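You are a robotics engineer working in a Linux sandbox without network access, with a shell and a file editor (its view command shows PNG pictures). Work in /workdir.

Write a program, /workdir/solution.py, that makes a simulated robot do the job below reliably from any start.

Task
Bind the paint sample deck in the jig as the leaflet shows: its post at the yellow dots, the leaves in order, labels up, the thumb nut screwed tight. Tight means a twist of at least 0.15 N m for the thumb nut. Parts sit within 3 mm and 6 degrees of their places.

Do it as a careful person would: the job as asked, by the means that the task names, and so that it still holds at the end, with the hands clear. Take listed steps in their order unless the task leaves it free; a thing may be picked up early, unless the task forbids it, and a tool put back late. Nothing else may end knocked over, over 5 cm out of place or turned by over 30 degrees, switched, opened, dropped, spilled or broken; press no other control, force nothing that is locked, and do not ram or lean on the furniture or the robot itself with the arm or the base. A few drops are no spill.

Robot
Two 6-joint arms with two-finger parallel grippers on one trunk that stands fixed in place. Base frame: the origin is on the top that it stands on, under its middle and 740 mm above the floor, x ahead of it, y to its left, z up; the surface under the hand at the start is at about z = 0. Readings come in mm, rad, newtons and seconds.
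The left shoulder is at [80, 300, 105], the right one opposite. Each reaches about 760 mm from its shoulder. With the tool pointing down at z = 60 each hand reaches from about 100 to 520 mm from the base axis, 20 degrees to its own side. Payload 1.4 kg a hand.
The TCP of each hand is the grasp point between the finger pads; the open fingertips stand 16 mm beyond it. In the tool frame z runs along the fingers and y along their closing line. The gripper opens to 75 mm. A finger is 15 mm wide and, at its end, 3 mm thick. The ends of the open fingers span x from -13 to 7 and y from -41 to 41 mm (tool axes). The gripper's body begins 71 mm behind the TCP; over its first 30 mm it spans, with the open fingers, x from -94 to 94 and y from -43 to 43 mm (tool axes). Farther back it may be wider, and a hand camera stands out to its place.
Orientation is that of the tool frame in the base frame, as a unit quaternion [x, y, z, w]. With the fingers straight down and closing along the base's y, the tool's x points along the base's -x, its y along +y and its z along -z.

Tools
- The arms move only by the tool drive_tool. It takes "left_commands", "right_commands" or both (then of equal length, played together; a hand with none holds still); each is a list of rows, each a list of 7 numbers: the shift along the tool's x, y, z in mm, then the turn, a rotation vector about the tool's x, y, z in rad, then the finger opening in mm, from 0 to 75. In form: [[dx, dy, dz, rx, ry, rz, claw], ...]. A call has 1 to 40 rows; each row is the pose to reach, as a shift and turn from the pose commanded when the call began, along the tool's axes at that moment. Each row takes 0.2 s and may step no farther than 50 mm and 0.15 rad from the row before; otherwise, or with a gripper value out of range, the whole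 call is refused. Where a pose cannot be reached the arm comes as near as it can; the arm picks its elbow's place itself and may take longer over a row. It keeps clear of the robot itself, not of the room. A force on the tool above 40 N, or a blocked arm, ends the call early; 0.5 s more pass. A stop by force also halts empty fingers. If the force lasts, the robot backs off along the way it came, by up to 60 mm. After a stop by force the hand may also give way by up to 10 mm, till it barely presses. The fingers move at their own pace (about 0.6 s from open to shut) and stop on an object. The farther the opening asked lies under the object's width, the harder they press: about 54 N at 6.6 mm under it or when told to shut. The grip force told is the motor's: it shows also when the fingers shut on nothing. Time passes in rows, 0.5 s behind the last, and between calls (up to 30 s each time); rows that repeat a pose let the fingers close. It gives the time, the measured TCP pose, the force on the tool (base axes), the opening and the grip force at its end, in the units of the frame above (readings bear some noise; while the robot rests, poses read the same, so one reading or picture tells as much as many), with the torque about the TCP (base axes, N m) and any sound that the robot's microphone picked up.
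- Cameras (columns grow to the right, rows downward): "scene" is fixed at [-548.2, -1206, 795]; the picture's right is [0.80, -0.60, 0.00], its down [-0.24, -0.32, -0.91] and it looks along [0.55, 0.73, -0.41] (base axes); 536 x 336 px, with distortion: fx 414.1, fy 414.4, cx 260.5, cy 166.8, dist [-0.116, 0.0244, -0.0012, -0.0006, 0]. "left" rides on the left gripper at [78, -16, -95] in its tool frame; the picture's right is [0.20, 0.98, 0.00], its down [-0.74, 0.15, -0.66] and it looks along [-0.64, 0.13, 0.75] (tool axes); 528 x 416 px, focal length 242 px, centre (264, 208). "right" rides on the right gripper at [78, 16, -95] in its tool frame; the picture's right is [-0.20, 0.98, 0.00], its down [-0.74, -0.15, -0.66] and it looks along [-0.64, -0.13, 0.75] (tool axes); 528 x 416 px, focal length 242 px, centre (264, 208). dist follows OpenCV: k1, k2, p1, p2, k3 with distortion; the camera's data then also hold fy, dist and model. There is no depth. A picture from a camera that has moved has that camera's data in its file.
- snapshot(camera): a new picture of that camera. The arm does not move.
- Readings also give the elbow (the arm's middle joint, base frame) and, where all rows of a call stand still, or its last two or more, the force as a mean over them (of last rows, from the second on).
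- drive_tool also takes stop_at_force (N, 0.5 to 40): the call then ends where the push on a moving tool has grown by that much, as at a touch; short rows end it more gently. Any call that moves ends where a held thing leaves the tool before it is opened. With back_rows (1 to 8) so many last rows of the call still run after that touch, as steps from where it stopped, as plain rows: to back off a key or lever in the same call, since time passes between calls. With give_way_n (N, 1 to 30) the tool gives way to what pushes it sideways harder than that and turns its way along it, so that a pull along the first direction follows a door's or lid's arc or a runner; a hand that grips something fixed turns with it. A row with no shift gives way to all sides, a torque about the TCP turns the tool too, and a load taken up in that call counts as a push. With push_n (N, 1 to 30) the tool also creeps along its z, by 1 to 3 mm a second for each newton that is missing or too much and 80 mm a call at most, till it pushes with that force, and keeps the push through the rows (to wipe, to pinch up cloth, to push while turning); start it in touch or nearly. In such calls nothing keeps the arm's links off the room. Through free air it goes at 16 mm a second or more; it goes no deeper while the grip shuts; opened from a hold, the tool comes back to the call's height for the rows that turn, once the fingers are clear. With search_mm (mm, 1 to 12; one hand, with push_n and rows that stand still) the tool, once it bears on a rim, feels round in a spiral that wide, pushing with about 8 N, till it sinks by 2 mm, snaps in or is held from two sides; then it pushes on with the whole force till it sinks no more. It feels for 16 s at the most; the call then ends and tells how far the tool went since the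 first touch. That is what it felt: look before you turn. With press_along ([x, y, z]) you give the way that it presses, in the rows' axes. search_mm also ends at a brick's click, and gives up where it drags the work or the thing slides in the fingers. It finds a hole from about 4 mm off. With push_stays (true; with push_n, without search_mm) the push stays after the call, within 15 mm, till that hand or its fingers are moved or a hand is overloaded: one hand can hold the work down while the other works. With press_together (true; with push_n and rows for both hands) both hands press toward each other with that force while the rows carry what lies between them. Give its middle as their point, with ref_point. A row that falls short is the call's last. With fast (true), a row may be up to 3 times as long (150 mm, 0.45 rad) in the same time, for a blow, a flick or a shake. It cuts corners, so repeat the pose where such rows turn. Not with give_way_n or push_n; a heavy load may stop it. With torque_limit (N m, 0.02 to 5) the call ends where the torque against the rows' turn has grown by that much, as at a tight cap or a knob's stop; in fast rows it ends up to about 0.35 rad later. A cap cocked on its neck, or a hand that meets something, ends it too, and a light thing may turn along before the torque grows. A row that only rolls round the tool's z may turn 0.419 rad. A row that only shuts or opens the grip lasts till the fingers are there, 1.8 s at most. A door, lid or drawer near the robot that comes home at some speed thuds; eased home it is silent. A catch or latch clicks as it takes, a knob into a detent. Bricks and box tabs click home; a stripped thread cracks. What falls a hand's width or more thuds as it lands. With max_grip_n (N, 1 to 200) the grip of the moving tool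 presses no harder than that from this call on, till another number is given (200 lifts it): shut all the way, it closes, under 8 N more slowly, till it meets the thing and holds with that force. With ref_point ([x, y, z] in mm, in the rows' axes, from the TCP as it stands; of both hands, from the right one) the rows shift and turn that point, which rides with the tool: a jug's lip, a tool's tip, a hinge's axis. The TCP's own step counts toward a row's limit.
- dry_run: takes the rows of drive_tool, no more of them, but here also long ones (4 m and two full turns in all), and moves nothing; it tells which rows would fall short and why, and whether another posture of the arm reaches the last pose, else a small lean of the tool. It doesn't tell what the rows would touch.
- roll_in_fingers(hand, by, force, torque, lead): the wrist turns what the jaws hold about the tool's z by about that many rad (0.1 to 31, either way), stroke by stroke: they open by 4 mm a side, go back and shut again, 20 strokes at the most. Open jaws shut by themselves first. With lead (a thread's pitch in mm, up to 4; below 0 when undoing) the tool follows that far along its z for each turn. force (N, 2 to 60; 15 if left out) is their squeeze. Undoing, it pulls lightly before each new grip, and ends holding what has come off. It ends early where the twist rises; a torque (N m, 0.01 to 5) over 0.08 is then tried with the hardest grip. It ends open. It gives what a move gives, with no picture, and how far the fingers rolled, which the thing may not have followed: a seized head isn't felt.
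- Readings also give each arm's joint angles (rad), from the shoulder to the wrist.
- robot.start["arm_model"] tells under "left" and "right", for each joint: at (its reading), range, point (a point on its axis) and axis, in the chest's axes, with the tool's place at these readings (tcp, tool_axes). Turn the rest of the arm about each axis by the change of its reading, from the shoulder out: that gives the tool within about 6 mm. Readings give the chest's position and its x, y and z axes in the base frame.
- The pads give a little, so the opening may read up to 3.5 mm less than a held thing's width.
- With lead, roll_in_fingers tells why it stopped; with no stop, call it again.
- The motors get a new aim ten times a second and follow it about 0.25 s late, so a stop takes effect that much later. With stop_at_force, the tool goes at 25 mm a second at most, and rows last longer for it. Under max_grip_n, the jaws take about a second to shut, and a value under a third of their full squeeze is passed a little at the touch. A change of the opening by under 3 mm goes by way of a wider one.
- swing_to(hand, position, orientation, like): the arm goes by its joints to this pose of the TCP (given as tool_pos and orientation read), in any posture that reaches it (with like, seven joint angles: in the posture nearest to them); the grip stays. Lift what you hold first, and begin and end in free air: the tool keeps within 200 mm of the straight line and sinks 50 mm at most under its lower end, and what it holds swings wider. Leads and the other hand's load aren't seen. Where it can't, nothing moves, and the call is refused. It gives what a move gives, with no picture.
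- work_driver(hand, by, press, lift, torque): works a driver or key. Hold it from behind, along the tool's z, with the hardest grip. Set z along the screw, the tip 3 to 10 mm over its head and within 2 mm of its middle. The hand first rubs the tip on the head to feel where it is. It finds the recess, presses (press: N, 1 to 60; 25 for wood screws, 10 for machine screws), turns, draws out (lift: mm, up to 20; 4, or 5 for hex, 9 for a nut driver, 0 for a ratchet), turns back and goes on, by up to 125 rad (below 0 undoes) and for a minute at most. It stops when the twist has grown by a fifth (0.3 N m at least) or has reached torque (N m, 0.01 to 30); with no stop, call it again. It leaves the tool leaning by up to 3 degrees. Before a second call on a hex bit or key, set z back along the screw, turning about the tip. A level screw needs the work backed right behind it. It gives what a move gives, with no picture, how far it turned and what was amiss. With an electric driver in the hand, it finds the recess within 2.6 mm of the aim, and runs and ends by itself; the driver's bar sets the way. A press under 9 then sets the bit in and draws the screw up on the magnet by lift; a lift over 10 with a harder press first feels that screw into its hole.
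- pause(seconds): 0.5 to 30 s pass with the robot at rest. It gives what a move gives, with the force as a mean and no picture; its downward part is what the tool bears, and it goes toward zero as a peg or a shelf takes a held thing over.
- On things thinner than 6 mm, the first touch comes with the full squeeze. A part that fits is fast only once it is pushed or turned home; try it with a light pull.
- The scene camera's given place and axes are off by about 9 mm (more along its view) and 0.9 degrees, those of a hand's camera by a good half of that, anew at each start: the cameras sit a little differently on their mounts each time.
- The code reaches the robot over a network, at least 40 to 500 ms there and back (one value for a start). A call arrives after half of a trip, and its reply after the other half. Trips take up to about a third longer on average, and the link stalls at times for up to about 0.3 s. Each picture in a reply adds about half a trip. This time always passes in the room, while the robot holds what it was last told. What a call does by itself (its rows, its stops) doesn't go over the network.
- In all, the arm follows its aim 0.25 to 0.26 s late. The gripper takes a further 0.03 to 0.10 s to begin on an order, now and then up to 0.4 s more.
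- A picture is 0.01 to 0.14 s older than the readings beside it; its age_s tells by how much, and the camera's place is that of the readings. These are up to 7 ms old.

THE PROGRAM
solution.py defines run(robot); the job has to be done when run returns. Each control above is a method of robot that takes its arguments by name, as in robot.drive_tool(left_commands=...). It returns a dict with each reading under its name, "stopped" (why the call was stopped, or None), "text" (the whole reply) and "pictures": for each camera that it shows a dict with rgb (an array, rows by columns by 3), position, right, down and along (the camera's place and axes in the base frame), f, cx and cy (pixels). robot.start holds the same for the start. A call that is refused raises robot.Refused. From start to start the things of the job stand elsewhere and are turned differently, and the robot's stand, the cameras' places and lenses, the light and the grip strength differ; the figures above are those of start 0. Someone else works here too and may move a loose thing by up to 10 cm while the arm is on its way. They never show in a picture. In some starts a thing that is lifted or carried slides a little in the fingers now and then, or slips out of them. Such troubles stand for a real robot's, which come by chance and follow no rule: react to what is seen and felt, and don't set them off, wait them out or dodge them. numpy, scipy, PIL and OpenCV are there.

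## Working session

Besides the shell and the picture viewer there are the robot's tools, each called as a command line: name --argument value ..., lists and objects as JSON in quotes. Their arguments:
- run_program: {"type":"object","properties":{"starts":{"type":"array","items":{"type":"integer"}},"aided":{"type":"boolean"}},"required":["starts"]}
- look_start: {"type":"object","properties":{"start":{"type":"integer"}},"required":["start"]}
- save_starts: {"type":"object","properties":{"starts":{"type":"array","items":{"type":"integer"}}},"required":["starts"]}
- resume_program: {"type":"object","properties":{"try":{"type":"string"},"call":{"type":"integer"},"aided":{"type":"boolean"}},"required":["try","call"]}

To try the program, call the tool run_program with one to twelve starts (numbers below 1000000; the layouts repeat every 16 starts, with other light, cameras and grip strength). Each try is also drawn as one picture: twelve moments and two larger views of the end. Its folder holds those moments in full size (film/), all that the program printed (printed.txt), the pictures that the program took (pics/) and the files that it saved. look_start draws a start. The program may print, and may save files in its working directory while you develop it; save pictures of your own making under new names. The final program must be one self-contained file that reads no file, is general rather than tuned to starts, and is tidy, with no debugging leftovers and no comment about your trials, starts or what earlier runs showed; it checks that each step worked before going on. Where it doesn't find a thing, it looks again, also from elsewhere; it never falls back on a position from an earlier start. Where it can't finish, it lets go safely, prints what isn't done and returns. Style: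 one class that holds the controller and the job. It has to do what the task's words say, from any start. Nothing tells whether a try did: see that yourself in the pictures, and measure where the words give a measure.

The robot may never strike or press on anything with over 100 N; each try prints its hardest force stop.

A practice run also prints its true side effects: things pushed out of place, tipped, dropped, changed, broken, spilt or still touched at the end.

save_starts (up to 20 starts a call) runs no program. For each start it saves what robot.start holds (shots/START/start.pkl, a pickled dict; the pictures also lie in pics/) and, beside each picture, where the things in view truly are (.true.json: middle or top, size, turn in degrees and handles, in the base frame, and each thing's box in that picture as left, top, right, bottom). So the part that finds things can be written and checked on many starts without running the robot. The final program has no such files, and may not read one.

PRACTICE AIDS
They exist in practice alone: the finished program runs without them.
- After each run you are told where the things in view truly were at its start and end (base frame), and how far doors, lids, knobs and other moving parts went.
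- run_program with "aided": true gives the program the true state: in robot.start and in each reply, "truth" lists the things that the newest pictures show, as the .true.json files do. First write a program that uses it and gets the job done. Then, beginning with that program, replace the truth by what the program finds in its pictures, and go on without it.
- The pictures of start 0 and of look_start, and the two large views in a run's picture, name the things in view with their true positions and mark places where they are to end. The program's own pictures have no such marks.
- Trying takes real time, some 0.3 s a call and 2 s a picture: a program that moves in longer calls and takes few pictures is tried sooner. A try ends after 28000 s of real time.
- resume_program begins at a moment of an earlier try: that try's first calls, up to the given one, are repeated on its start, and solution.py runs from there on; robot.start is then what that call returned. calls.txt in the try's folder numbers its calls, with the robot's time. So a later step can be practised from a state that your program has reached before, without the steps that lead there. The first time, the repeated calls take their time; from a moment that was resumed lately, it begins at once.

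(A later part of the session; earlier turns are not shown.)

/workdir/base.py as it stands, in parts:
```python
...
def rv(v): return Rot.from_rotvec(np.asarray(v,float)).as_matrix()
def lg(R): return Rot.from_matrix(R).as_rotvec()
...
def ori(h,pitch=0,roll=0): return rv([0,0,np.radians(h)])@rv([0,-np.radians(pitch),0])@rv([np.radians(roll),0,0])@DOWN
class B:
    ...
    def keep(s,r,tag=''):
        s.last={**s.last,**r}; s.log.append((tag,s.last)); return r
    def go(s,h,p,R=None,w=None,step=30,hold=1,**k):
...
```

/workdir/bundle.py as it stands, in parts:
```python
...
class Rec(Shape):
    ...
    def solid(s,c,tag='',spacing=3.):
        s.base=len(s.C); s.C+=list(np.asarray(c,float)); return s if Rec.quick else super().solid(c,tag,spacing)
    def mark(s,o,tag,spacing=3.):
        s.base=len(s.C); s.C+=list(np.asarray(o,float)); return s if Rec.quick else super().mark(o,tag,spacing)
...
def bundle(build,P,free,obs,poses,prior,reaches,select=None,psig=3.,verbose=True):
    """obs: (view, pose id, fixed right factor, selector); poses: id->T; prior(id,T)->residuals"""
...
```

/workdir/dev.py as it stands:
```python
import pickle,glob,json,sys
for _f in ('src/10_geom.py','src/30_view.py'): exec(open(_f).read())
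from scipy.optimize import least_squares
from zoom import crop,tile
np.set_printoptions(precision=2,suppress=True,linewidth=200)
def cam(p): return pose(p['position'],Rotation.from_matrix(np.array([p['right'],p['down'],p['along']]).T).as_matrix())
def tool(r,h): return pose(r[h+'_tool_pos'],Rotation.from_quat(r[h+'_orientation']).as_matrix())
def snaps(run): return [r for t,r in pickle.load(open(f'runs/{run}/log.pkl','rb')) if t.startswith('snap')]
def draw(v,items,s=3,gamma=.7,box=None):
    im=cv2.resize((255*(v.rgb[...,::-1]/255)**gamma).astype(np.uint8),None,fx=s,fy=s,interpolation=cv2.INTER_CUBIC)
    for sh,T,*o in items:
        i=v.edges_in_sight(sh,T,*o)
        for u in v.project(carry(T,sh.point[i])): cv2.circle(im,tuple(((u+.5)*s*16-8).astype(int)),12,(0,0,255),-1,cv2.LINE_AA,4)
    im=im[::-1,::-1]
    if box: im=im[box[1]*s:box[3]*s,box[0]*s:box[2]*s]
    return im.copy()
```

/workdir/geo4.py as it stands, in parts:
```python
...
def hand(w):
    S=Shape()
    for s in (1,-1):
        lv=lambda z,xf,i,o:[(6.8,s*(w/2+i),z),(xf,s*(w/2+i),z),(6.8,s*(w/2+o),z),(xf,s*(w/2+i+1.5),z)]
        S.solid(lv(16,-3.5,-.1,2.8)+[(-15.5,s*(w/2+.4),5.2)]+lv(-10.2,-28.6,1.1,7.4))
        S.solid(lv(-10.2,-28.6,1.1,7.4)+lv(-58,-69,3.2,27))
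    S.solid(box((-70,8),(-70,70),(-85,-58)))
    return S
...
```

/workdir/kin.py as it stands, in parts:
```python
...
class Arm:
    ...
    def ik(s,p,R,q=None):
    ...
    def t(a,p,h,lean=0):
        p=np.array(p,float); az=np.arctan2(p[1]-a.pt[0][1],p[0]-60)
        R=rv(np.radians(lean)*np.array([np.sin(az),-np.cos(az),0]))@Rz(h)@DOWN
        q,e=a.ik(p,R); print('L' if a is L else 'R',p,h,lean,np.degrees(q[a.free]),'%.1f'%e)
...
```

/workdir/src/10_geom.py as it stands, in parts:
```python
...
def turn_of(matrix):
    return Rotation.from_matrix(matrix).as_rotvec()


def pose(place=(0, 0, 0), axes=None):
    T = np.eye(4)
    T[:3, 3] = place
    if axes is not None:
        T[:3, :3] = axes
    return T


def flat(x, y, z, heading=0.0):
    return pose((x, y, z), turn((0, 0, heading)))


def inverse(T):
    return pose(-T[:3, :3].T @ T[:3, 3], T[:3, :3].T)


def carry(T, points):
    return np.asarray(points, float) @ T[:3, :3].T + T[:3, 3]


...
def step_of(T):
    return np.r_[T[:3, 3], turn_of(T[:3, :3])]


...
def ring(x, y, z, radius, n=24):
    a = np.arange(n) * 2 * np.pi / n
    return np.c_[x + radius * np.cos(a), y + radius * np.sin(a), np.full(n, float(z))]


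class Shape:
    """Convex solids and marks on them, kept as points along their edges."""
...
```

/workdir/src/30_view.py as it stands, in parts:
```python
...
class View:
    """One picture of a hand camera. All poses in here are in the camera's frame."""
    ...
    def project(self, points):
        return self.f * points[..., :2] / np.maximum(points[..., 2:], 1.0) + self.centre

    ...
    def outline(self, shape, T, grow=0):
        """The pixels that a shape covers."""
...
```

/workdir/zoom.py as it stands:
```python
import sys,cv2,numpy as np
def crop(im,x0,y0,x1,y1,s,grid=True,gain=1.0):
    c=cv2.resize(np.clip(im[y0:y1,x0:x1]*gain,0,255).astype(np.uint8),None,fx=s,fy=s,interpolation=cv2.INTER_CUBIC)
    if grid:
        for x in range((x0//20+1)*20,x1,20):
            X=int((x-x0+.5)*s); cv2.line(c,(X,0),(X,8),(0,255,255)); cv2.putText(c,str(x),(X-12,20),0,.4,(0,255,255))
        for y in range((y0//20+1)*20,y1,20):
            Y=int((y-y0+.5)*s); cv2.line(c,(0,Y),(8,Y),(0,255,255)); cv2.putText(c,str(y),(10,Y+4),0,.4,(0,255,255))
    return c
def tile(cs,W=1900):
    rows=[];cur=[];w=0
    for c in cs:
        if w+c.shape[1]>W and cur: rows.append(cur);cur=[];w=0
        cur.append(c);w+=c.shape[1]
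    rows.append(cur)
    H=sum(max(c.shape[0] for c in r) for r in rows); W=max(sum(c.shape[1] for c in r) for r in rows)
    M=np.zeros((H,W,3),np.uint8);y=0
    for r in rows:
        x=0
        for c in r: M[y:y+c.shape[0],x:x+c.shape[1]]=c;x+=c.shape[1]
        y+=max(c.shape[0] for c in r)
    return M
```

View /workdir/v/a.png

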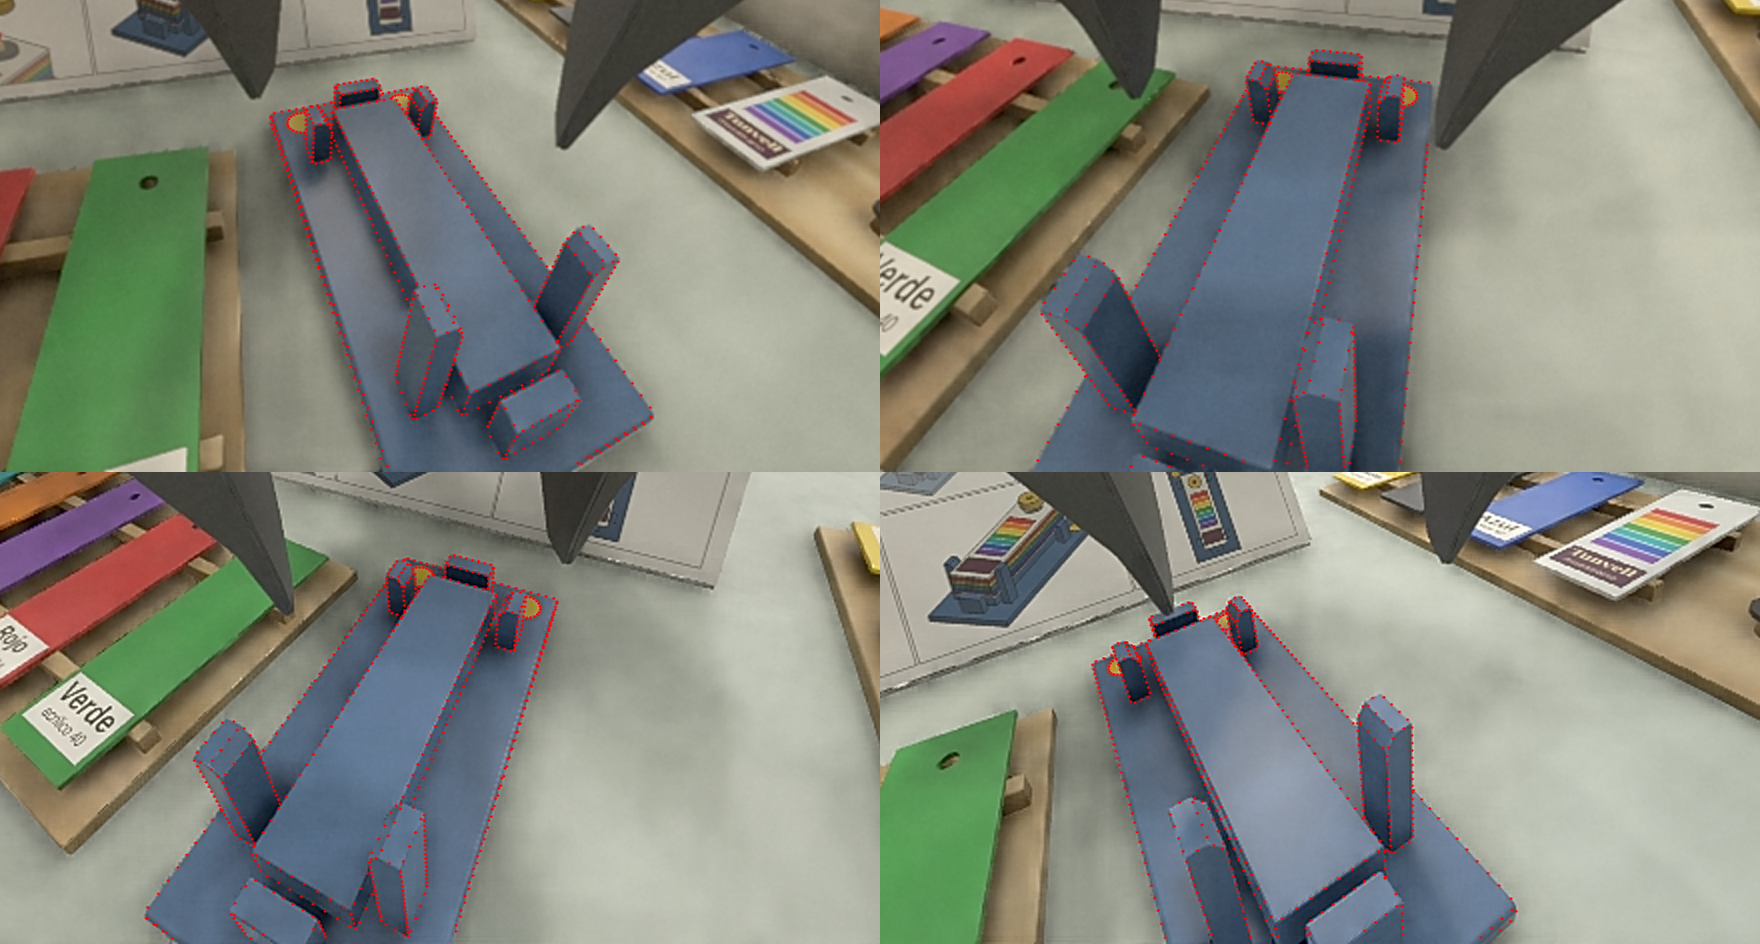

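```bash
cd /workdir; cat > err1.py <<'E'
from dev import *
from kin import Arm
FP,FT=pickle.load(open('fing.pkl','rb')); P,poses,q,info=pickle.load(open('jig.pkl','rb'))
for s in (12,13):
  st=pickle.load(open(f'shots/{s}/start.pkl','rb'))
  for h in ('left','right'):
    A=Arm(st,h); ks=[k for k in poses if k[:2]==(s,h) and q[k]>.78]
    true=[flat(330,50,2.2)@inverse(poses[k])@FT[(s,h)] for k in ks]; read=[tool(info[k],h) for k in ks]; Q=np.array([info[k][h+'_joint angles'] for k in ks])
    fk=lambda q:pose(*A.fk(q)[:2])
    e0=np.array([step_of(inverse(fk(qq))@r) for qq,r in zip(Q,read)])*[1,1,1,57.3,57.3,57.3]
    print('==',s,h,len(ks),'fk-vs-read std',e0.std(0),e0.mean(0))
    E=np.array([np.r_[t[:3,3]-r[:3,3],np.degrees(turn_of(t[:3,:3]@r[:3,:3].T))] for t,r in zip(true,read)])
    print('base err mean',E.mean(0),'std',E.std(0))
    Et=np.array([step_of(inverse(r)@t) for t,r in zip(true,read)])*[1,1,1,57.3,57.3,57.3]; print('tool err mean',Et.mean(0),'std',Et.std(0))
    dq=np.array([np.degrees(A.ik(t[:3,3],t[:3,:3],qq)[0]-A.ik(r[:3,3],r[:3,:3],qq)[0])[A.free] for t,r,qq in zip(true,read,Q)])
    print('dq mean',dq.mean(0),'std',dq.std(0))
    if s==12 and h=='left': print(np.c_[np.degrees(Q[:,A.free]).round(),dq,np.sign(np.diff(Q[:,A.free],axis=0,prepend=0))])
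E
python3 err1.py
```

```text
== 12 left 21 fk-vs-read std [0.22 0.24 0.29 0.08 0.06 0.06] [-0.07 -0.05  0.08 -0.01  0.01 -0.  ]
base err mean [ 1.47  4.47 -1.62  1.88  0.21 -0.65] std [1.02 1.02 0.64 0.25 0.19 0.2 ]
tool err mean [ 1.65  3.61  1.32 -1.08  0.95  0.86] std [2.65 1.3  1.02 0.76 0.82 0.31]
dq mean [-0.07  0.98 -0.98  1.4   1.14 -0.87] std [0.19 0.36 0.63 0.36 0.18 0.13]
[[ 40.     3.   100.    58.    87.     7.    -0.04   0.48  -0.21   1.06   1.03  -1.08   1.     1.     1.     1.     1.     1.  ]
 [ 39.    17.    84.    69.    81.    -8.    -0.03   0.69  -0.6    1.2    0.99  -0.92  -1.     1.    -1.     1.    -1.    -1.  ]
 [ 40.    20.    83.    70.    81.   -20.    -0.28   0.74  -0.72   1.21   1.17  -0.7    1.     1.    -1.     1.     1.    -1.  ]
 [ 38.    12.    97.    57.    79.   -39.     0.06   0.79  -0.64   1.29   1.13  -0.74  -1.    -1.     1.    -1.    -1.    -1.  ]
 [ 33.    28.    71.    80.    90.    51.     0.22   1.6   -2.3    2.15   1.21  -0.66  -1.     1.    -1.     1.     1.     1.  ]
 [ 43.    38.    56.    83.    97.    21.    -0.27   1.95  -2.76   2.45   0.91  -0.94   1.     1.    -1.     1.     1.    -1.  ]
 [ 47.    24.    80.    72.   103.    53.    -0.08   1.35  -1.28   1.67   1.35  -0.88   1.    -1.     1.    -1.     1.     1.  ]
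 [ 51.    15.    89.    73.   108.    63.    -0.12   1.25  -0.95   1.5    1.29  -0.79   1.    -1.     1.     1.     1.     1.  ]
 [ 41.    10.    98.    57.    97.    34.     0.06   0.92  -0.73   1.33   1.06  -1.06  -1.    -1.     1.    -1.    -1.    -1.  ]
 [ 47.    14.    91.    63.    90.   -33.    -0.21   0.76  -0.55   1.25   1.26  -0.79   1.     1.    -1.     1.    -1.    -1.  ]
 [ 49.    25.    73.    81.   107.    69.    -0.07   1.21  -1.18   1.45   1.34  -0.81   1.     1.    -1.     1.     1.     1.  ]
 [ 37.    33.    67.    82.    95.    46.     0.32   1.07  -1.5    1.41   1.49  -0.67  -1.     1.    -1.     1.    -1.    -1.  ]
 [ 43.    27.    76.    76.    79.   -34.    -0.42   0.9   -0.91   1.25   1.1   -1.     1.    -1.     1.    -1.    -1.    -1.  ]
 [ 42.    15.    90.    61.    89.    -9.     0.     0.65  -0.34   1.01   0.81  -1.05  -1.    -1.     1.    -1.     1.     1.  ]
 [ 43.    19.    79.    71.    84.   -11.    -0.35   0.61  -0.46   1.07   1.08  -0.88   1.     1.    -1.     1.    -1.    -1.  ]
 [ 43.    12.    97.    57.    86.   -23.    -0.03   0.67  -0.37   1.04   0.91  -0.89  -1.    -1.     1.    -1.     1.    -1.  ]
 [ 46.    17.    83.    67.    97.     5.    -0.36   0.56  -0.34   0.99   0.79  -1.04   1.     1.    -1.     1.     1.     1.  ]
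 [ 44.    28.    73.    78.    85.   -41.     0.08   0.97  -1.11   1.32   1.34  -0.73  -1.     1.    -1.     1.    -1.    -1.  ]
 [ 44.    22.    79.    71.   103.    44.    -0.09   1.27  -1.2    1.6    1.27  -0.91  -1.    -1.     1.    -1.     1.     1.  ]
 [ 43.    27.    75.    74.    80.   -46.     0.04   1.21  -1.44   1.74   1.27  -0.79  -1.     1.    -1.     1.    -1.    -1.  ]
 [ 39.    15.    85.    69.    92.    37.     0.18   1.01  -0.96   1.43   1.12  -0.9   -1.    -1.     1.    -1.     1.     1.  ]]
== 12 right 22 fk-vs-read std [0.27 0.3  0.27 0.05 0.06 0.05] [ 0.11 -0.07 -0.04  0.   -0.   -0.03]
base err mean [-2.43  1.49 -2.38 -0.29 -0.39  1.24] std [0.73 0.7  0.52 0.3  0.47 0.21]
tool err mean [ 1.83  1.73  1.8   0.16 -0.13 -1.39] std [2.02 1.05 0.58 0.27 0.18 0.22]
dq mean [ 0.59 -0.11  0.71 -0.69  0.27 -0.78] std [0.17 0.39 0.52 0.52 0.25 0.19]
== 13 left 22 fk-vs-read std [0.21 0.2  0.24 0.06 0.06 0.06] [ 0.08  0.02 -0.12  0.    0.02 -0.03]
base err mean [-0.17 -0.01  0.28  0.51 -0.78 -0.42] std [0.79 0.76 0.34 0.2  0.15 0.19]
tool err mean [ 0.24 -0.08 -0.38 -0.7  -0.3   0.55] std [0.71 0.76 0.38 0.22 0.44 0.18]
dq mean [ 0.45 -0.24  0.24 -0.23  0.9  -0.09] std [0.17 0.29 0.36 0.28 0.13 0.11]
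== 13 right 16 fk-vs-read std [0.26 0.22 0.21 0.05 0.07 0.06] [ 0.08  0.1  -0.09  0.   -0.    0.02]
base err mean [-1.38 -0.41 -3.88 -0.26  0.28  3.6 ] std [1.4  1.5  0.76 0.59 0.86 0.29]
tool err mean [ 2.1  -0.27  3.35 -0.77  0.37 -3.58] std [1.95 1.39 0.7  0.48 0.71 0.17]
dq mean [-0.01  0.01  0.84 -0.64 -1.1  -3.53] std [0.28 0.32 0.44 0.38 0.37 0.27]
```

```bash
cd /workdir; cat > geo5.py <<'E'
from geo4 import *
W={'green':(325,160,-7),'red':(334,228,-7),'purple':(342,295,-7),'teal':(359,430,-7),'front':(317,-213,-90),'blue':(385,-213,-90),'back':(453,-213,-90),'yellow':(521,-213,-90)}
W13={'green':(311,159,-1),'red':(312,227,-1),'purple':(313,295,-1),'teal':(314,431,-1)}
def leaf(P,S):
    g=type('g',(),P)
    return S.solid(box((-g.L,g.L),(-g.W,g.W),(-3,0)),'rim',2).mark(ring(g.hx,0,0,g.hr,16),'hole').mark([(g.l0,g.lw,0),(g.l1,g.lw,0),(g.l1,-g.lw,0),(g.l0,-g.lw,0)],'label',2)
def back(P,S):
    g=type('g',(),P)
    return S.solid(box((-g.L,g.L),(-g.W,g.W),(-3,0)),'rim',2).solid(np.r_[ring(g.hx,0,0,g.pr),ring(g.hx,0,g.pc,g.pr),ring(g.hx,0,g.pz,g.pt)],'post',1.5)
PL=dict(L=75,W=23,hx=58,hr=3.8,l0=-68,l1=-40,lw=20); PB=dict(L=75,W=23,hx=58,pr=3,pc=34.5,pz=36,pt=2)
def get(lst):
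    obs=[];poses={};nom={}
    for s,k,n in lst:
        h='left' if k<31 else 'right'; r=LL[s][k]; v=View(r['pictures'][h]); v.blocked=v.outline(hand(r[h+'_width']),FT[(s,h)],3)
        x,y,a=(W13[n] if s==13 and n in W13 else W[n])
        T=FT[(s,h)]@inverse(tool(r,h))@flat(x,y,21,np.radians(a)); key=(s,k,n); nom[key]=T; poses[key]=T; obs.append((v,key,np.eye(4),None))
    return obs,poses,lambda k,T:step_of(inverse(nom[k])@T)/[10,10,10,.03,.03,.06]
LL={s:snaps(f'005_start{s}') for s in (12,13)}
rim=lambda v,sh,T,ix:ix[sh.tag[ix]=='rim']
obs,poses,prior=get([(s,k,n) for s in (12,13) for k,n in ((26,'green'),(27,'red'),(28,'purple'),(29,'teal'),(62,'blue'),(64,'yellow'),(30,'purple'),(30,'red'))])
bundle(leaf,PL,[],[o[:3]+(rim,) for o in obs],poses,prior,[14,12,10,8,8,6,6,4,4,3])
print(np.array(list(bundle(leaf,PL,[k for k in PL if k!='W'],obs,poses,prior,[8,8,6,6,4,4,3,3,2.5,2.5,2,2,2]).values())))
ims=[draw(obs[i][0],[(leaf(PL,Shape()),poses[obs[i][1]])],2,.7,(180,180,360,416)) for i in (0,2,4,6)]
obs,poses,prior=get([(s,k,'back') for s in (12,13) for k in (61,62,63,64,65,66)])
bundle(back,PB,[],[o[:3]+(rim,) for o in obs],poses,prior,[14,12,10,8,8,6,6,4,4,3])
print(np.array(list(bundle(back,PB,[k for k in PB if k not in 'WL'],obs,poses,prior,[6,6,4,4,3,3,2.5,2.5,2,2,2]).values())))
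for i in (1,2,4,5):
    v=obs[i][0]; u=(527,415)-v.project(carry(poses[obs[i][1]],(58,0,18))).astype(int); b=(u[0]-30,u[1]-35,u[0]+30,u[1]+35)
    ims.append(draw(v,[(back(PB,Shape()),poses[obs[i][1]])],6,.7,b))
for k,p in ((57,(247,-178,20)),(58,(246,-292,18)),(59,(246,-292,15)),(60,(247,-178,18))):
    r=LL[12][k]; v=View(r['pictures']['right']); u=(527,415)-v.project(carry(FT[(12,'right')]@inverse(tool(r,'right')),p)).astype(int)
    ims.append(draw(v,[],5,.7,(u[0]-35,u[1]-35,u[0]+35,u[1]+35)))
cv2.imwrite('v/a.png',tile(ims,1500))
E
python3 geo5.py
```

```text
med 0.11 {}
med 0.112 {'L': 75.06, 'hx': 57.08, 'hr': 3.39, 'l0': -67.23, 'l1': -42.79, 'lw': 20.18}
[1.   0.99 1.   0.97 0.98 0.97 1.   0.99 1.   0.93 0.99 1.   1.   0.99 1.   0.97]
med 0.138 {}
med 0.162 {'hx': 56.81, 'pr': 2.53, 'pc': 34.27, 'pz': 34.82, 'pt': 2.06}
[0.83 0.85 0.85 0.85 0.91 0.88 0.86 0.78 0.9  0.86 0.89 0.91]
```

View /workdir/v/a.png

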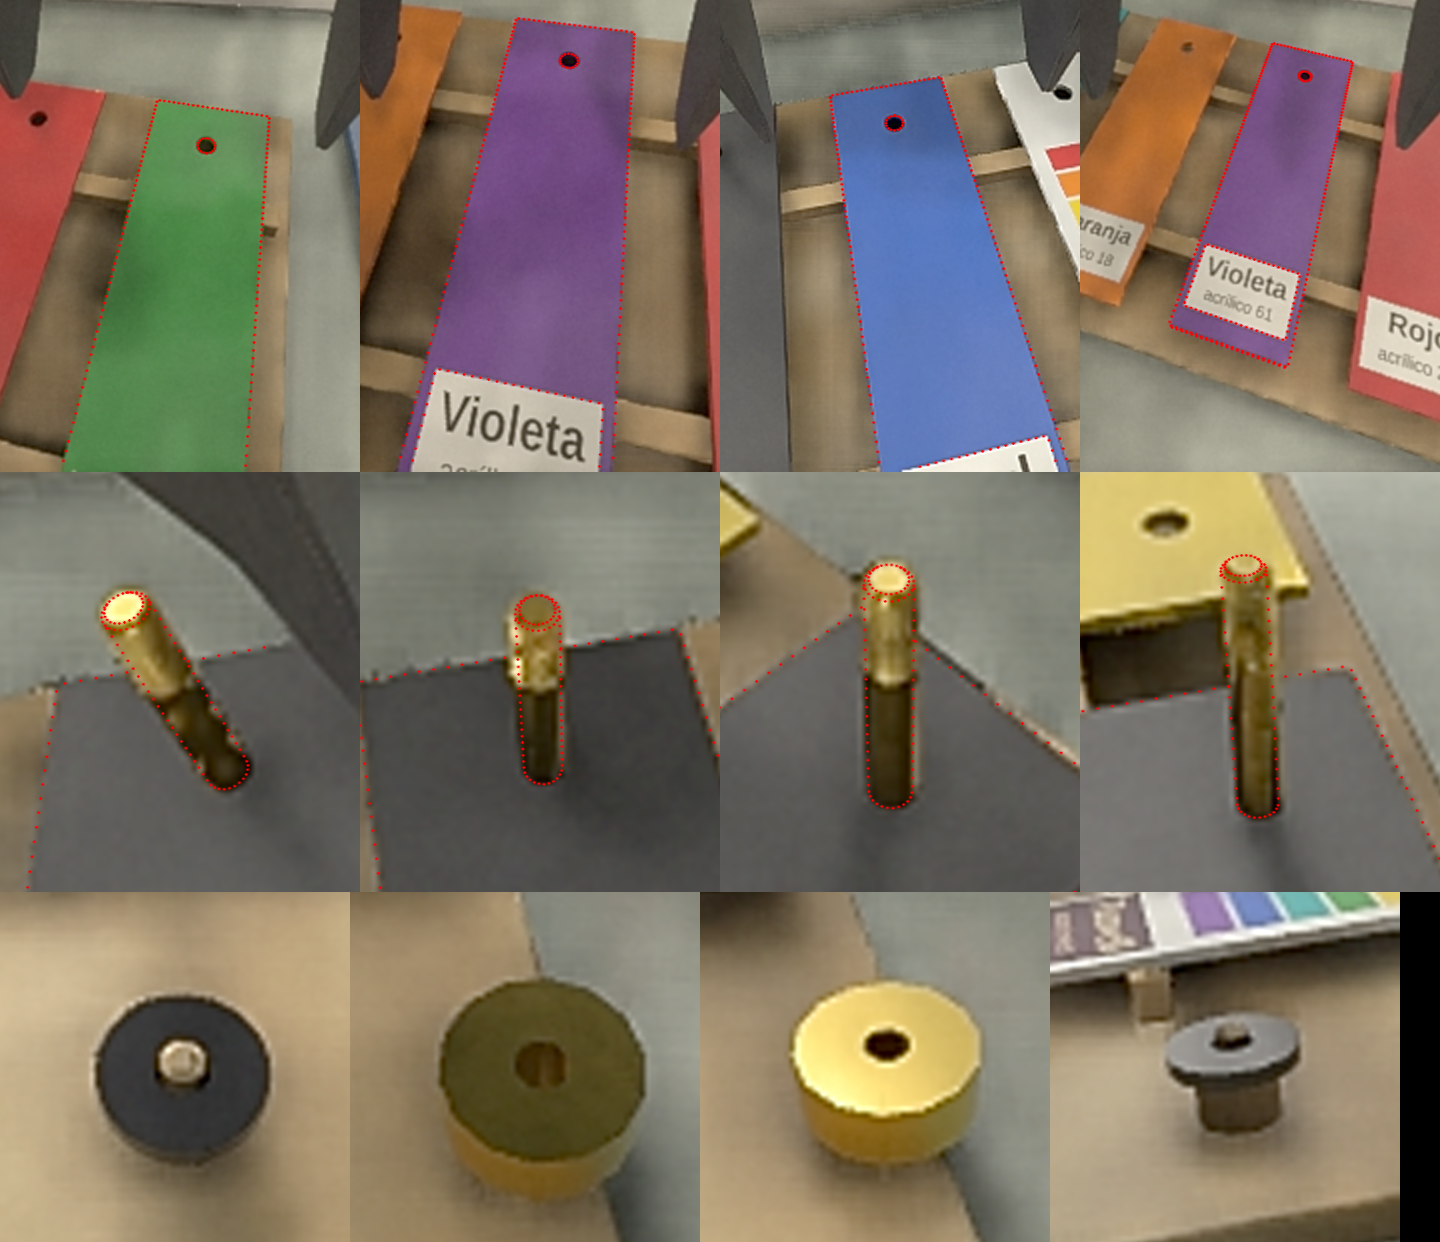

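```bash
cd /workdir; cat base.py > solution.py; cat >> solution.py <<'E'
def run(robot):
    b=B(robot); rng=np.random.default_rng(1)
    def rows(h,ds,**k):
        p0,R0=b.pose(h)
        r=b.keep(robot.drive_tool(**{h+'_commands':[[*map(float,R0.T@np.array(d,float)),0,0,0,75] for d in ds]},**k))
        return b.pose(h)[0]-p0
    for h,p,R in (('left',[370,50,100],ori(0,0)),('right',[350,50,100],ori(0,20))):
        b.go(h,p,R);b.go(h,p,R)
        for ax in range(3):
            out=[]
            for s in [1]*6+[-1]*10+[1]*4:
                d=np.eye(3)[ax]*s; out.append(rows(h,[d,d])[ax])
            print(h,'axis',ax,np.array(out))
        for name in ('plain','dither'):
            E=[]
            for i in range(8):
                d=rng.uniform(-1,1,3)*[8,8,4]; t=np.array(p)+d; e=[]
                for k in range(4):
                    dd=t-b.pose(h)[0]
                    if name=='plain' or k>0 and False: ds=[dd,dd]
                    else: ds=[dd+np.array([np.cos(2.5*j),np.sin(2.5*j),np.cos(2.9*j+1)])*a for j,a in enumerate((5,4.5,4,3.5,3,2.5,2,1.5,1,.5,0,0))]
                    rows(h,ds); e.append(np.linalg.norm(t-b.pose(h)[0]))
                E.append(e)
            print(h,name,np.array(E).T.round(1).tolist())
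        p0=b.pose(h)[0]; b.keep(robot.pause(seconds=5)); print('creep',b.pose(h)[0]-p0)
        b.go(h,[330,250 if h=='left' else -200,130],ori(0,0))
E
```

```text
(no output)
```

run_program --starts '[13]'

```text
start 13: the program ran to its end; ended at 443 s after 256 calls; force stops 0; side effects: none; picture: runs/006_start13/film.png
truly, at the start (base frame, mm): binding jig middle [330.0, 50.0, 31.0], turned -90.0 degrees; back cover middle [453.0, -213.0, 38.0], turned 180.0 degrees; purple sample leaf middle [313.0, 295.0, 20.0], turned -91.0 degrees; blue sample leaf middle [385.0, -213.0, 20.0], turned 180.0 degrees; teal sample leaf middle [314.0, 431.0, 20.0], turned -91.0 degrees; green sample leaf middle [311.0, 159.0, 20.0], turned -91.0 degrees; yellow sample leaf middle [521.0, -213.0, 20.0], turned 180.0 degrees; orange sample leaf middle [314.0, 363.0, 20.0], turned -91.0 degrees; red sample leaf middle [312.0, 227.0, 20.0], turned -91.0 degrees; front cover middle [317.0, -213.0, 20.0], turned 180.0 degrees; black washer middle [247.0, -178.0, 20.0], turned 180.0 degrees; thumb nut middle [220.0, -265.0, 15.0], turned 68.0 degrees; cover board middle [385.0, -213.0, 12.0], turned 180.0 degrees; leaf board middle [313.0, 295.0, 9.0], turned -91.0 degrees; blue printed t-shirt middle [415.0, -437.0, 37.0], its own corners (two of the hem, then the upper outer ends) [[335.0, -445.0, 6.0], [408.0, -429.0, 5.0], [461.0, -537.0, 5.0], [359.0, -367.0, 5.0]], the middle of its top edge [507.0, -461.0, 6.0], 20% lying open; shirt tub middle [420.0, -450.0, 45.0], turned -90.0 degrees
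truly, at the end (base frame, mm): binding jig middle [330.0, 50.0, 31.0], turned -90.0 degrees; back cover middle [453.0, -213.0, 38.0], turned 180.0 degrees; purple sample leaf middle [313.0, 295.0, 20.0], turned -91.0 degrees; blue sample leaf middle [385.0, -213.0, 20.0], turned 180.0 degrees; teal sample leaf middle [314.0, 431.0, 20.0], turned -91.0 degrees; green sample leaf middle [311.0, 159.0, 20.0], turned -91.0 degrees; yellow sample leaf middle [521.0, -213.0, 20.0], turned 180.0 degrees; orange sample leaf middle [314.0, 363.0, 20.0], turned -91.0 degrees; red sample leaf middle [312.0, 227.0, 20.0], turned -91.0 degrees; front cover middle [317.0, -213.0, 20.0], turned 180.0 degrees; black washer middle [247.0, -178.0, 20.0], turned 180.0 degrees; thumb nut middle [220.0, -265.0, 15.0], turned 68.0 degrees; leaf board middle [313.0, 295.0, 9.0], turned -91.0 degrees; cover board middle [385.0, -213.0, 12.0], turned 180.0 degrees; sample deck leaflet middle [559.0, 137.0, 133.0], turned -86.0 degrees; blue printed t-shirt middle [415.0, -437.0, 37.0], its own corners (two of the hem, then the upper outer ends) [[335.0, -445.0, 6.0], [408.0, -429.0, 5.0], [461.0, -537.0, 5.0], [359.0, -367.0, 5.0]], the middle of its top edge [507.0, -461.0, 6.0], 20% lying open
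go left [370.  50. 100.] err [-0.7  0.9  1.8] [-0.6  0.  -0.1] F [-3.3, 2.8, -1.8] w 75.0 t 2.6 None
go left [370.  50. 100.] err [0.2 0.3 0.4] [-0.1  0.  -0.1] F [-5.0, 3.9, -1.8] w 75.0 t 3.8 None
left axis 0 [ 0.5  0.6  0.8  1.3  0.8  0.8 -0.2 -0.1 -0.2 -0.9 -1.5 -1.  -0.9 -1.  -0.6 -1.3 -0.1  0.1  0.2  0.1]
left axis 1 [ 0.   0.4  0.1  0.   0.7  1.1 -0.4 -0.1 -0.1 -0.5 -0.3 -1.5 -1.  -0.9 -0.1 -1.4  0.1 -0.1  0.3  1.1]
left axis 2 [ 0.1  0.   0.   1.9  0.7  1.1  0.3  0.  -0.2 -0.4 -1.2 -1.5 -1.1 -1.3 -1.3 -0.9  0.   0.   0.1  0.2]
left plain [[4.5, 6.2, 3.5, 2.9, 7.0, 4.9, 4.3, 2.4], [1.2, 4.0, 2.0, 2.6, 5.2, 3.7, 1.4, 1.7], [1.2, 3.1, 1.2, 1.6, 4.8, 5.2, 0.4, 2.3], [1.2, 3.2, 0.3, 1.3, 3.3, 0.7, 0.7, 3.5]]
left dither [[3.0, 1.5, 2.3, 2.2, 4.0, 1.5, 1.5, 3.5], [3.4, 0.6, 1.5, 2.6, 1.2, 0.3, 1.4, 3.6], [1.3, 1.8, 1.1, 1.6, 1.7, 0.2, 1.3, 1.5], [0.2, 0.6, 1.2, 1.5, 1.0, 0.7, 1.7, 0.9]]
creep [0. 0. 0.]
go left [330. 250. 130.] err [ 1.3 -1.3  0.2] [0.3 0.1 0.3] F [0.6, -0.1, 0.5] w 75.0 t 220.2 None
go right [350.  50. 100.] err [-1.3 -2.6  2.6] [ 0.5 -0.   0.4] F [-3.9, -6.9, -3.4] w 75.0 t 223.6 None
go right [350.  50. 100.] err [ 0.8  0.8 -0.4] [-0.2 -0.   0.1] F [-2.6, -6.1, -3.1] w 75.0 t 224.7 None
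right axis 0 [ 1.2  0.6  0.6  0.7  0.   1.1 -0.3  0.3 -0.4 -0.9 -0.3 -1.4 -0.6 -1.3 -0.7 -1.7  0.1  0.   0.4  1.4]
right axis 1 [ 0.2  1.6  1.3  0.9  0.9  1.  -0.1 -0.1 -0.7 -1.7 -0.3 -1.7 -0.6 -0.8 -0.7 -1.  -0.2  0.1  0.4  1.8]
right axis 2 [ 1.   1.1  1.9  0.1  0.7  3.1  0.   0.   0.  -0.4 -1.2 -1.8  0.  -0.2 -3.4 -1.5  0.   0.   0.1  1.2]
right plain [[3.6, 6.3, 3.9, 9.0, 3.1, 9.6, 7.8, 5.0], [5.6, 0.6, 1.4, 1.5, 1.2, 3.5, 1.0, 8.2], [0.5, 0.5, 1.3, 2.1, 0.9, 4.4, 0.9, 3.1], [0.6, 0.5, 1.1, 2.1, 0.5, 2.6, 2.9, 2.9]]
right dither [[4.2, 5.3, 4.5, 4.4, 1.1, 3.1, 3.5, 5.1], [1.1, 1.5, 2.0, 2.0, 1.0, 2.2, 0.6, 2.5], [2.3, 1.1, 1.0, 1.8, 0.5, 1.1, 0.9, 1.8], [1.2, 1.9, 1.5, 1.8, 1.9, 0.6, 1.0, 2.2]]
creep [0.  0.  0.1]
go right [ 330. -200.  130.] err [ 4.6  0.4 -0.5] [-0.5 -0.9 -0.1] F [4.3, 2.5, 1.3] w 75.0 t 442.5 None
```

```bash
cd /workdir; cat base.py > solution.py; cat >> solution.py <<'E'
def run(robot):
    b=B(robot); rng=np.random.default_rng(1); out=[]
    cmd={h:b.pose(h) for h in ('left','right')}
    def to(T,n,hold):
        k={}
        for h,(p,R) in T.items():
            p0,R0=cmd[h]; d=R0.T@(p-p0); a=lg(R0.T@R)
            k[h+'_commands']=[[*map(float,np.r_[d,a]*min(1,i/n)),75] for i in range(1,n+1+hold)]; cmd[h]=(p,R)
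        r=b.keep(robot.drive_tool(**k)); out.append((dict(cmd),n,hold,{a:c for a,c in r.items() if a!='pictures'}))
    for C in ({'left':([370,100,100],ori(0,0)),'right':([380,-130,100],ori(0,20))},{'left':([300,300,100],ori(0,0)),'right':([350,20,100],ori(0,20))}):
        T={h:(np.array(p,float),R) for h,(p,R) in C.items()}; to(T,10,2)
        for i in range(90):
            s=[10,4,1.5][i//10%3]
            T={h:(np.array(p)+np.clip(T[h][0]-p+rng.normal(0,s,3),-20,20),rv(np.clip(lg(T[h][1]@R.T)+rng.normal(0,s/300,3),-.06,.06))@R) for h,(p,R) in C.items()}
            to(T,[2,4,2][i//30],[0,0,3][i//30])
    pickle.dump(out,open('fr.pkl','wb'))
E
```

```text
(no output)
```

run_program --starts '[13,12]'

```text
start 13: the program ran to its end; ended at 278 s after 182 calls; force stops 0; side effects: none; picture: runs/007_start13/film.png
truly, at the start (base frame, mm): binding jig middle [330.0, 50.0, 31.0], turned -90.0 degrees; back cover middle [453.0, -213.0, 38.0], turned 180.0 degrees; purple sample leaf middle [313.0, 295.0, 20.0], turned -91.0 degrees; blue sample leaf middle [385.0, -213.0, 20.0], turned 180.0 degrees; teal sample leaf middle [314.0, 431.0, 20.0], turned -91.0 degrees; green sample leaf middle [311.0, 159.0, 20.0], turned -91.0 degrees; yellow sample leaf middle [521.0, -213.0, 20.0], turned 180.0 degrees; orange sample leaf middle [314.0, 363.0, 20.0], turned -91.0 degrees; red sample leaf middle [312.0, 227.0, 20.0], turned -91.0 degrees; front cover middle [317.0, -213.0, 20.0], turned 180.0 degrees; black washer middle [247.0, -178.0, 20.0], turned 180.0 degrees; thumb nut middle [220.0, -265.0, 15.0], turned 68.0 degrees; cover board middle [385.0, -213.0, 12.0], turned 180.0 degrees; leaf board middle [313.0, 295.0,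 9.0], turned -91.0 degrees; blue printed t-shirt middle [415.0, -437.0, 37.0], its own corners (two of the hem, then the upper outer ends) [[335.0, -445.0, 6.0], [408.0, -429.0, 5.0], [461.0, -537.0, 5.0], [359.0, -367.0, 5.0]], the middle of its top edge [507.0, -461.0, 6.0], 20% lying open; shirt tub middle [420.0, -450.0, 45.0], turned -90.0 degrees
truly, at the end (base frame, mm): binding jig middle [235.0, 44.0, 31.0], turned -91.0 degrees; back cover middle [453.0, -213.0, 38.0], turned 180.0 degrees; purple sample leaf middle [313.0, 295.0, 20.0], turned -91.0 degrees; blue sample leaf middle [385.0, -213.0, 20.0], turned 180.0 degrees; teal sample leaf middle [314.0, 431.0, 20.0], turned -91.0 degrees; green sample leaf middle [311.0, 159.0, 20.0], turned -91.0 degrees; yellow sample leaf middle [521.0, -213.0, 20.0], turned 180.0 degrees; orange sample leaf middle [314.0, 363.0, 20.0], turned -91.0 degrees; red sample leaf middle [312.0, 227.0, 20.0], turned -91.0 degrees; front cover middle [317.0, -213.0, 20.0], turned 180.0 degrees; black washer middle [247.0, -178.0, 20.0], turned 180.0 degrees; thumb nut middle [220.0, -265.0, 15.0], turned 68.0 degrees; leaf board middle [313.0, 295.0, 9.0], turned -91.0 degrees; sample deck leaflet middle [559.0, 137.0, 133.0], turned -86.0 degrees; cover board middle [385.0, -213.0, 12.0], turned 180.0 degrees

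start 12: the program ran to its end; ended at 262 s after 182 calls; force stops 0; side effects: none; picture: runs/007_start12/film.png
truly, at the start (base frame, mm): binding jig middle [330.0, 50.0, 31.0], turned -90.0 degrees; back cover middle [453.0, -213.0, 38.0], turned 180.0 degrees; purple sample leaf middle [342.0, 295.0, 20.0], turned -97.0 degrees; blue sample leaf middle [385.0, -213.0, 20.0], turned 180.0 degrees; teal sample leaf middle [359.0, 430.0, 20.0], turned -97.0 degrees; green sample leaf middle [325.0, 160.0, 20.0], turned -97.0 degrees; yellow sample leaf middle [521.0, -213.0, 20.0], turned 180.0 degrees; orange sample leaf middle [351.0, 363.0, 20.0], turned -97.0 degrees; red sample leaf middle [334.0, 228.0, 20.0], turned -97.0 degrees; front cover middle [317.0, -213.0, 20.0], turned 180.0 degrees; thumb nut middle [246.0, -292.0, 15.0], turned -107.0 degrees; leaf board middle [342.0, 295.0, 9.0], turned -97.0 degrees; cover board middle [385.0, -213.0, 12.0], turned 180.0 degrees; blue printed t-shirt middle [415.0, -437.0, 37.0], its own corners (two of the hem, then the upper outer ends) [[335.0, -445.0, 6.0], [408.0, -429.0, 5.0], [461.0, -537.0, 5.0], [359.0, -367.0, 5.0]], the middle of its top edge [507.0, -461.0, 6.0], 20% lying open; shirt tub middle [420.0, -450.0, 45.0], turned -90.0 degrees; sample deck leaflet middle [575.0, 137.0, 133.0], turned -91.0 degrees
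truly, at the end (base frame, mm): binding jig middle [330.0, 50.0, 31.0], turned -90.0 degrees; back cover middle [453.0, -213.0, 38.0], turned 180.0 degrees; purple sample leaf middle [342.0, 295.0, 20.0], turned -97.0 degrees; blue sample leaf middle [385.0, -213.0, 20.0], turned 180.0 degrees; teal sample leaf middle [359.0, 430.0, 20.0], turned -97.0 degrees; green sample leaf middle [325.0, 160.0, 20.0], turned -97.0 degrees; yellow sample leaf middle [521.0, -213.0, 20.0], turned 180.0 degrees; orange sample leaf middle [351.0, 363.0, 20.0], turned -97.0 degrees; red sample leaf middle [334.0, 228.0, 20.0], turned -97.0 degrees; front cover middle [317.0, -213.0, 20.0], turned 180.0 degrees; thumb nut middle [246.0, -292.0, 15.0], turned -107.0 degrees; leaf board middle [342.0, 295.0, 9.0], turned -97.0 degrees; sample deck leaflet middle [575.0, 137.0, 133.0], turned -91.0 degrees; cover board middle [385.0, -213.0, 12.0], turned 180.0 degrees
```

```bash
cd /workdir; cat > fr1.py <<'E'
from dev import *
from kin import Arm
from PIL import Image,ImageDraw
W=np.full((4*190,6*300,3),255,np.uint8); row=0
for s in (12,13):
  st=pickle.load(open(f'shots/{s}/start.pkl','rb')); D=pickle.load(open(glob.glob(f'runs/007_start{s}/fr.pkl')[0],'rb'))
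  for h in ('left','right'):
    A=Arm(st,h); Q=np.array([r[h+'_joint angles'] for *_,r in D]); C=np.array([A.ik(*c[h],q)[0] for (c,*_),q in zip(D,Q)])
    Q=np.degrees(Q[:,A.free]); C=np.degrees(C[:,A.free]); S=(C-Q)[1:]; dQ=np.diff(Q,axis=0)
    for j in range(6):
        for i in range(len(S)):
            cv2.circle(W,(int(j*300+150+np.clip(dQ[i,j],-2,2)*70),int(row*190+95-np.clip(S[i,j]-np.median(S[:,j]),-1.5,1.5)*60)),2,[(255,0,0),(0,160,0),(0,0,255)][(D[i+1][1]==4)+2*(D[i+1][2]==3)],-1 if i<90 else 1)
        cv2.rectangle(W,(j*300,row*190),(j*300+300,row*190+190),(0,0,0))
    row+=1
    for a,b in ((0,90),(91,181)):
        f=lambda sg:np.array([[g(S[a:b,j][sg*dQ[a:b,j]>.15]) for j in range(6)] for g in (np.mean,np.std)])
        print(s,h,'half',(f(1)[0]-f(-1)[0])/2,'bias',(f(1)[0]+f(-1)[0])/2,'std',(f(1)[1]+f(-1)[1])/2)
cv2.imwrite('v/a.png',W)
E
python3 fr1.py
```

```text
12 left half [0.24 0.77 0.56 0.38 0.4  0.37] bias [-0.02  0.06 -0.28  0.13 -0.05  0.01] std [0.15 0.25 0.41 0.33 0.13 0.16]
12 left half [0.22 0.5  0.52 0.39 0.38 0.33] bias [ 0.02 -0.1   0.01 -0.05  0.    0.15] std [0.18 0.26 0.21 0.19 0.15 0.18]
12 right half [0.22 0.67 0.53 0.33 0.42 0.31] bias [ 0.04 -0.07  0.03 -0.14  0.07 -0.05] std [0.14 0.17 0.28 0.23 0.18 0.17]
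12 right half [0.21 0.76 0.54 0.33 0.4  0.33] bias [ 0.07 -0.08  0.04 -0.06  0.09 -0.  ] std [0.16 0.28 0.44 0.34 0.16 0.19]
13 left half [0.2  0.65 0.5  0.27 0.36 0.29] bias [ 0.03 -0.17 -0.01 -0.08  0.07  0.11] std [0.14 0.24 0.3  0.26 0.14 0.15]
13 left half [0.2  0.51 0.53 0.36 0.45 0.31] bias [ 0.   -0.2   0.14 -0.21  0.06  0.13] std [0.15 0.13 0.16 0.16 0.16 0.13]
13 right half [0.2  0.64 0.55 0.41 0.35 0.33] bias [ 0.01 -0.09 -0.06 -0.07 -0.02  0.02] std [0.12 0.24 0.29 0.21 0.19 0.16]
13 right half [0.2  0.81 0.62 0.45 0.36 0.29] bias [ 0.   -0.01 -0.17  0.02 -0.04  0.  ] std [0.11 0.16 0.32 0.24 0.17 0.18]
```

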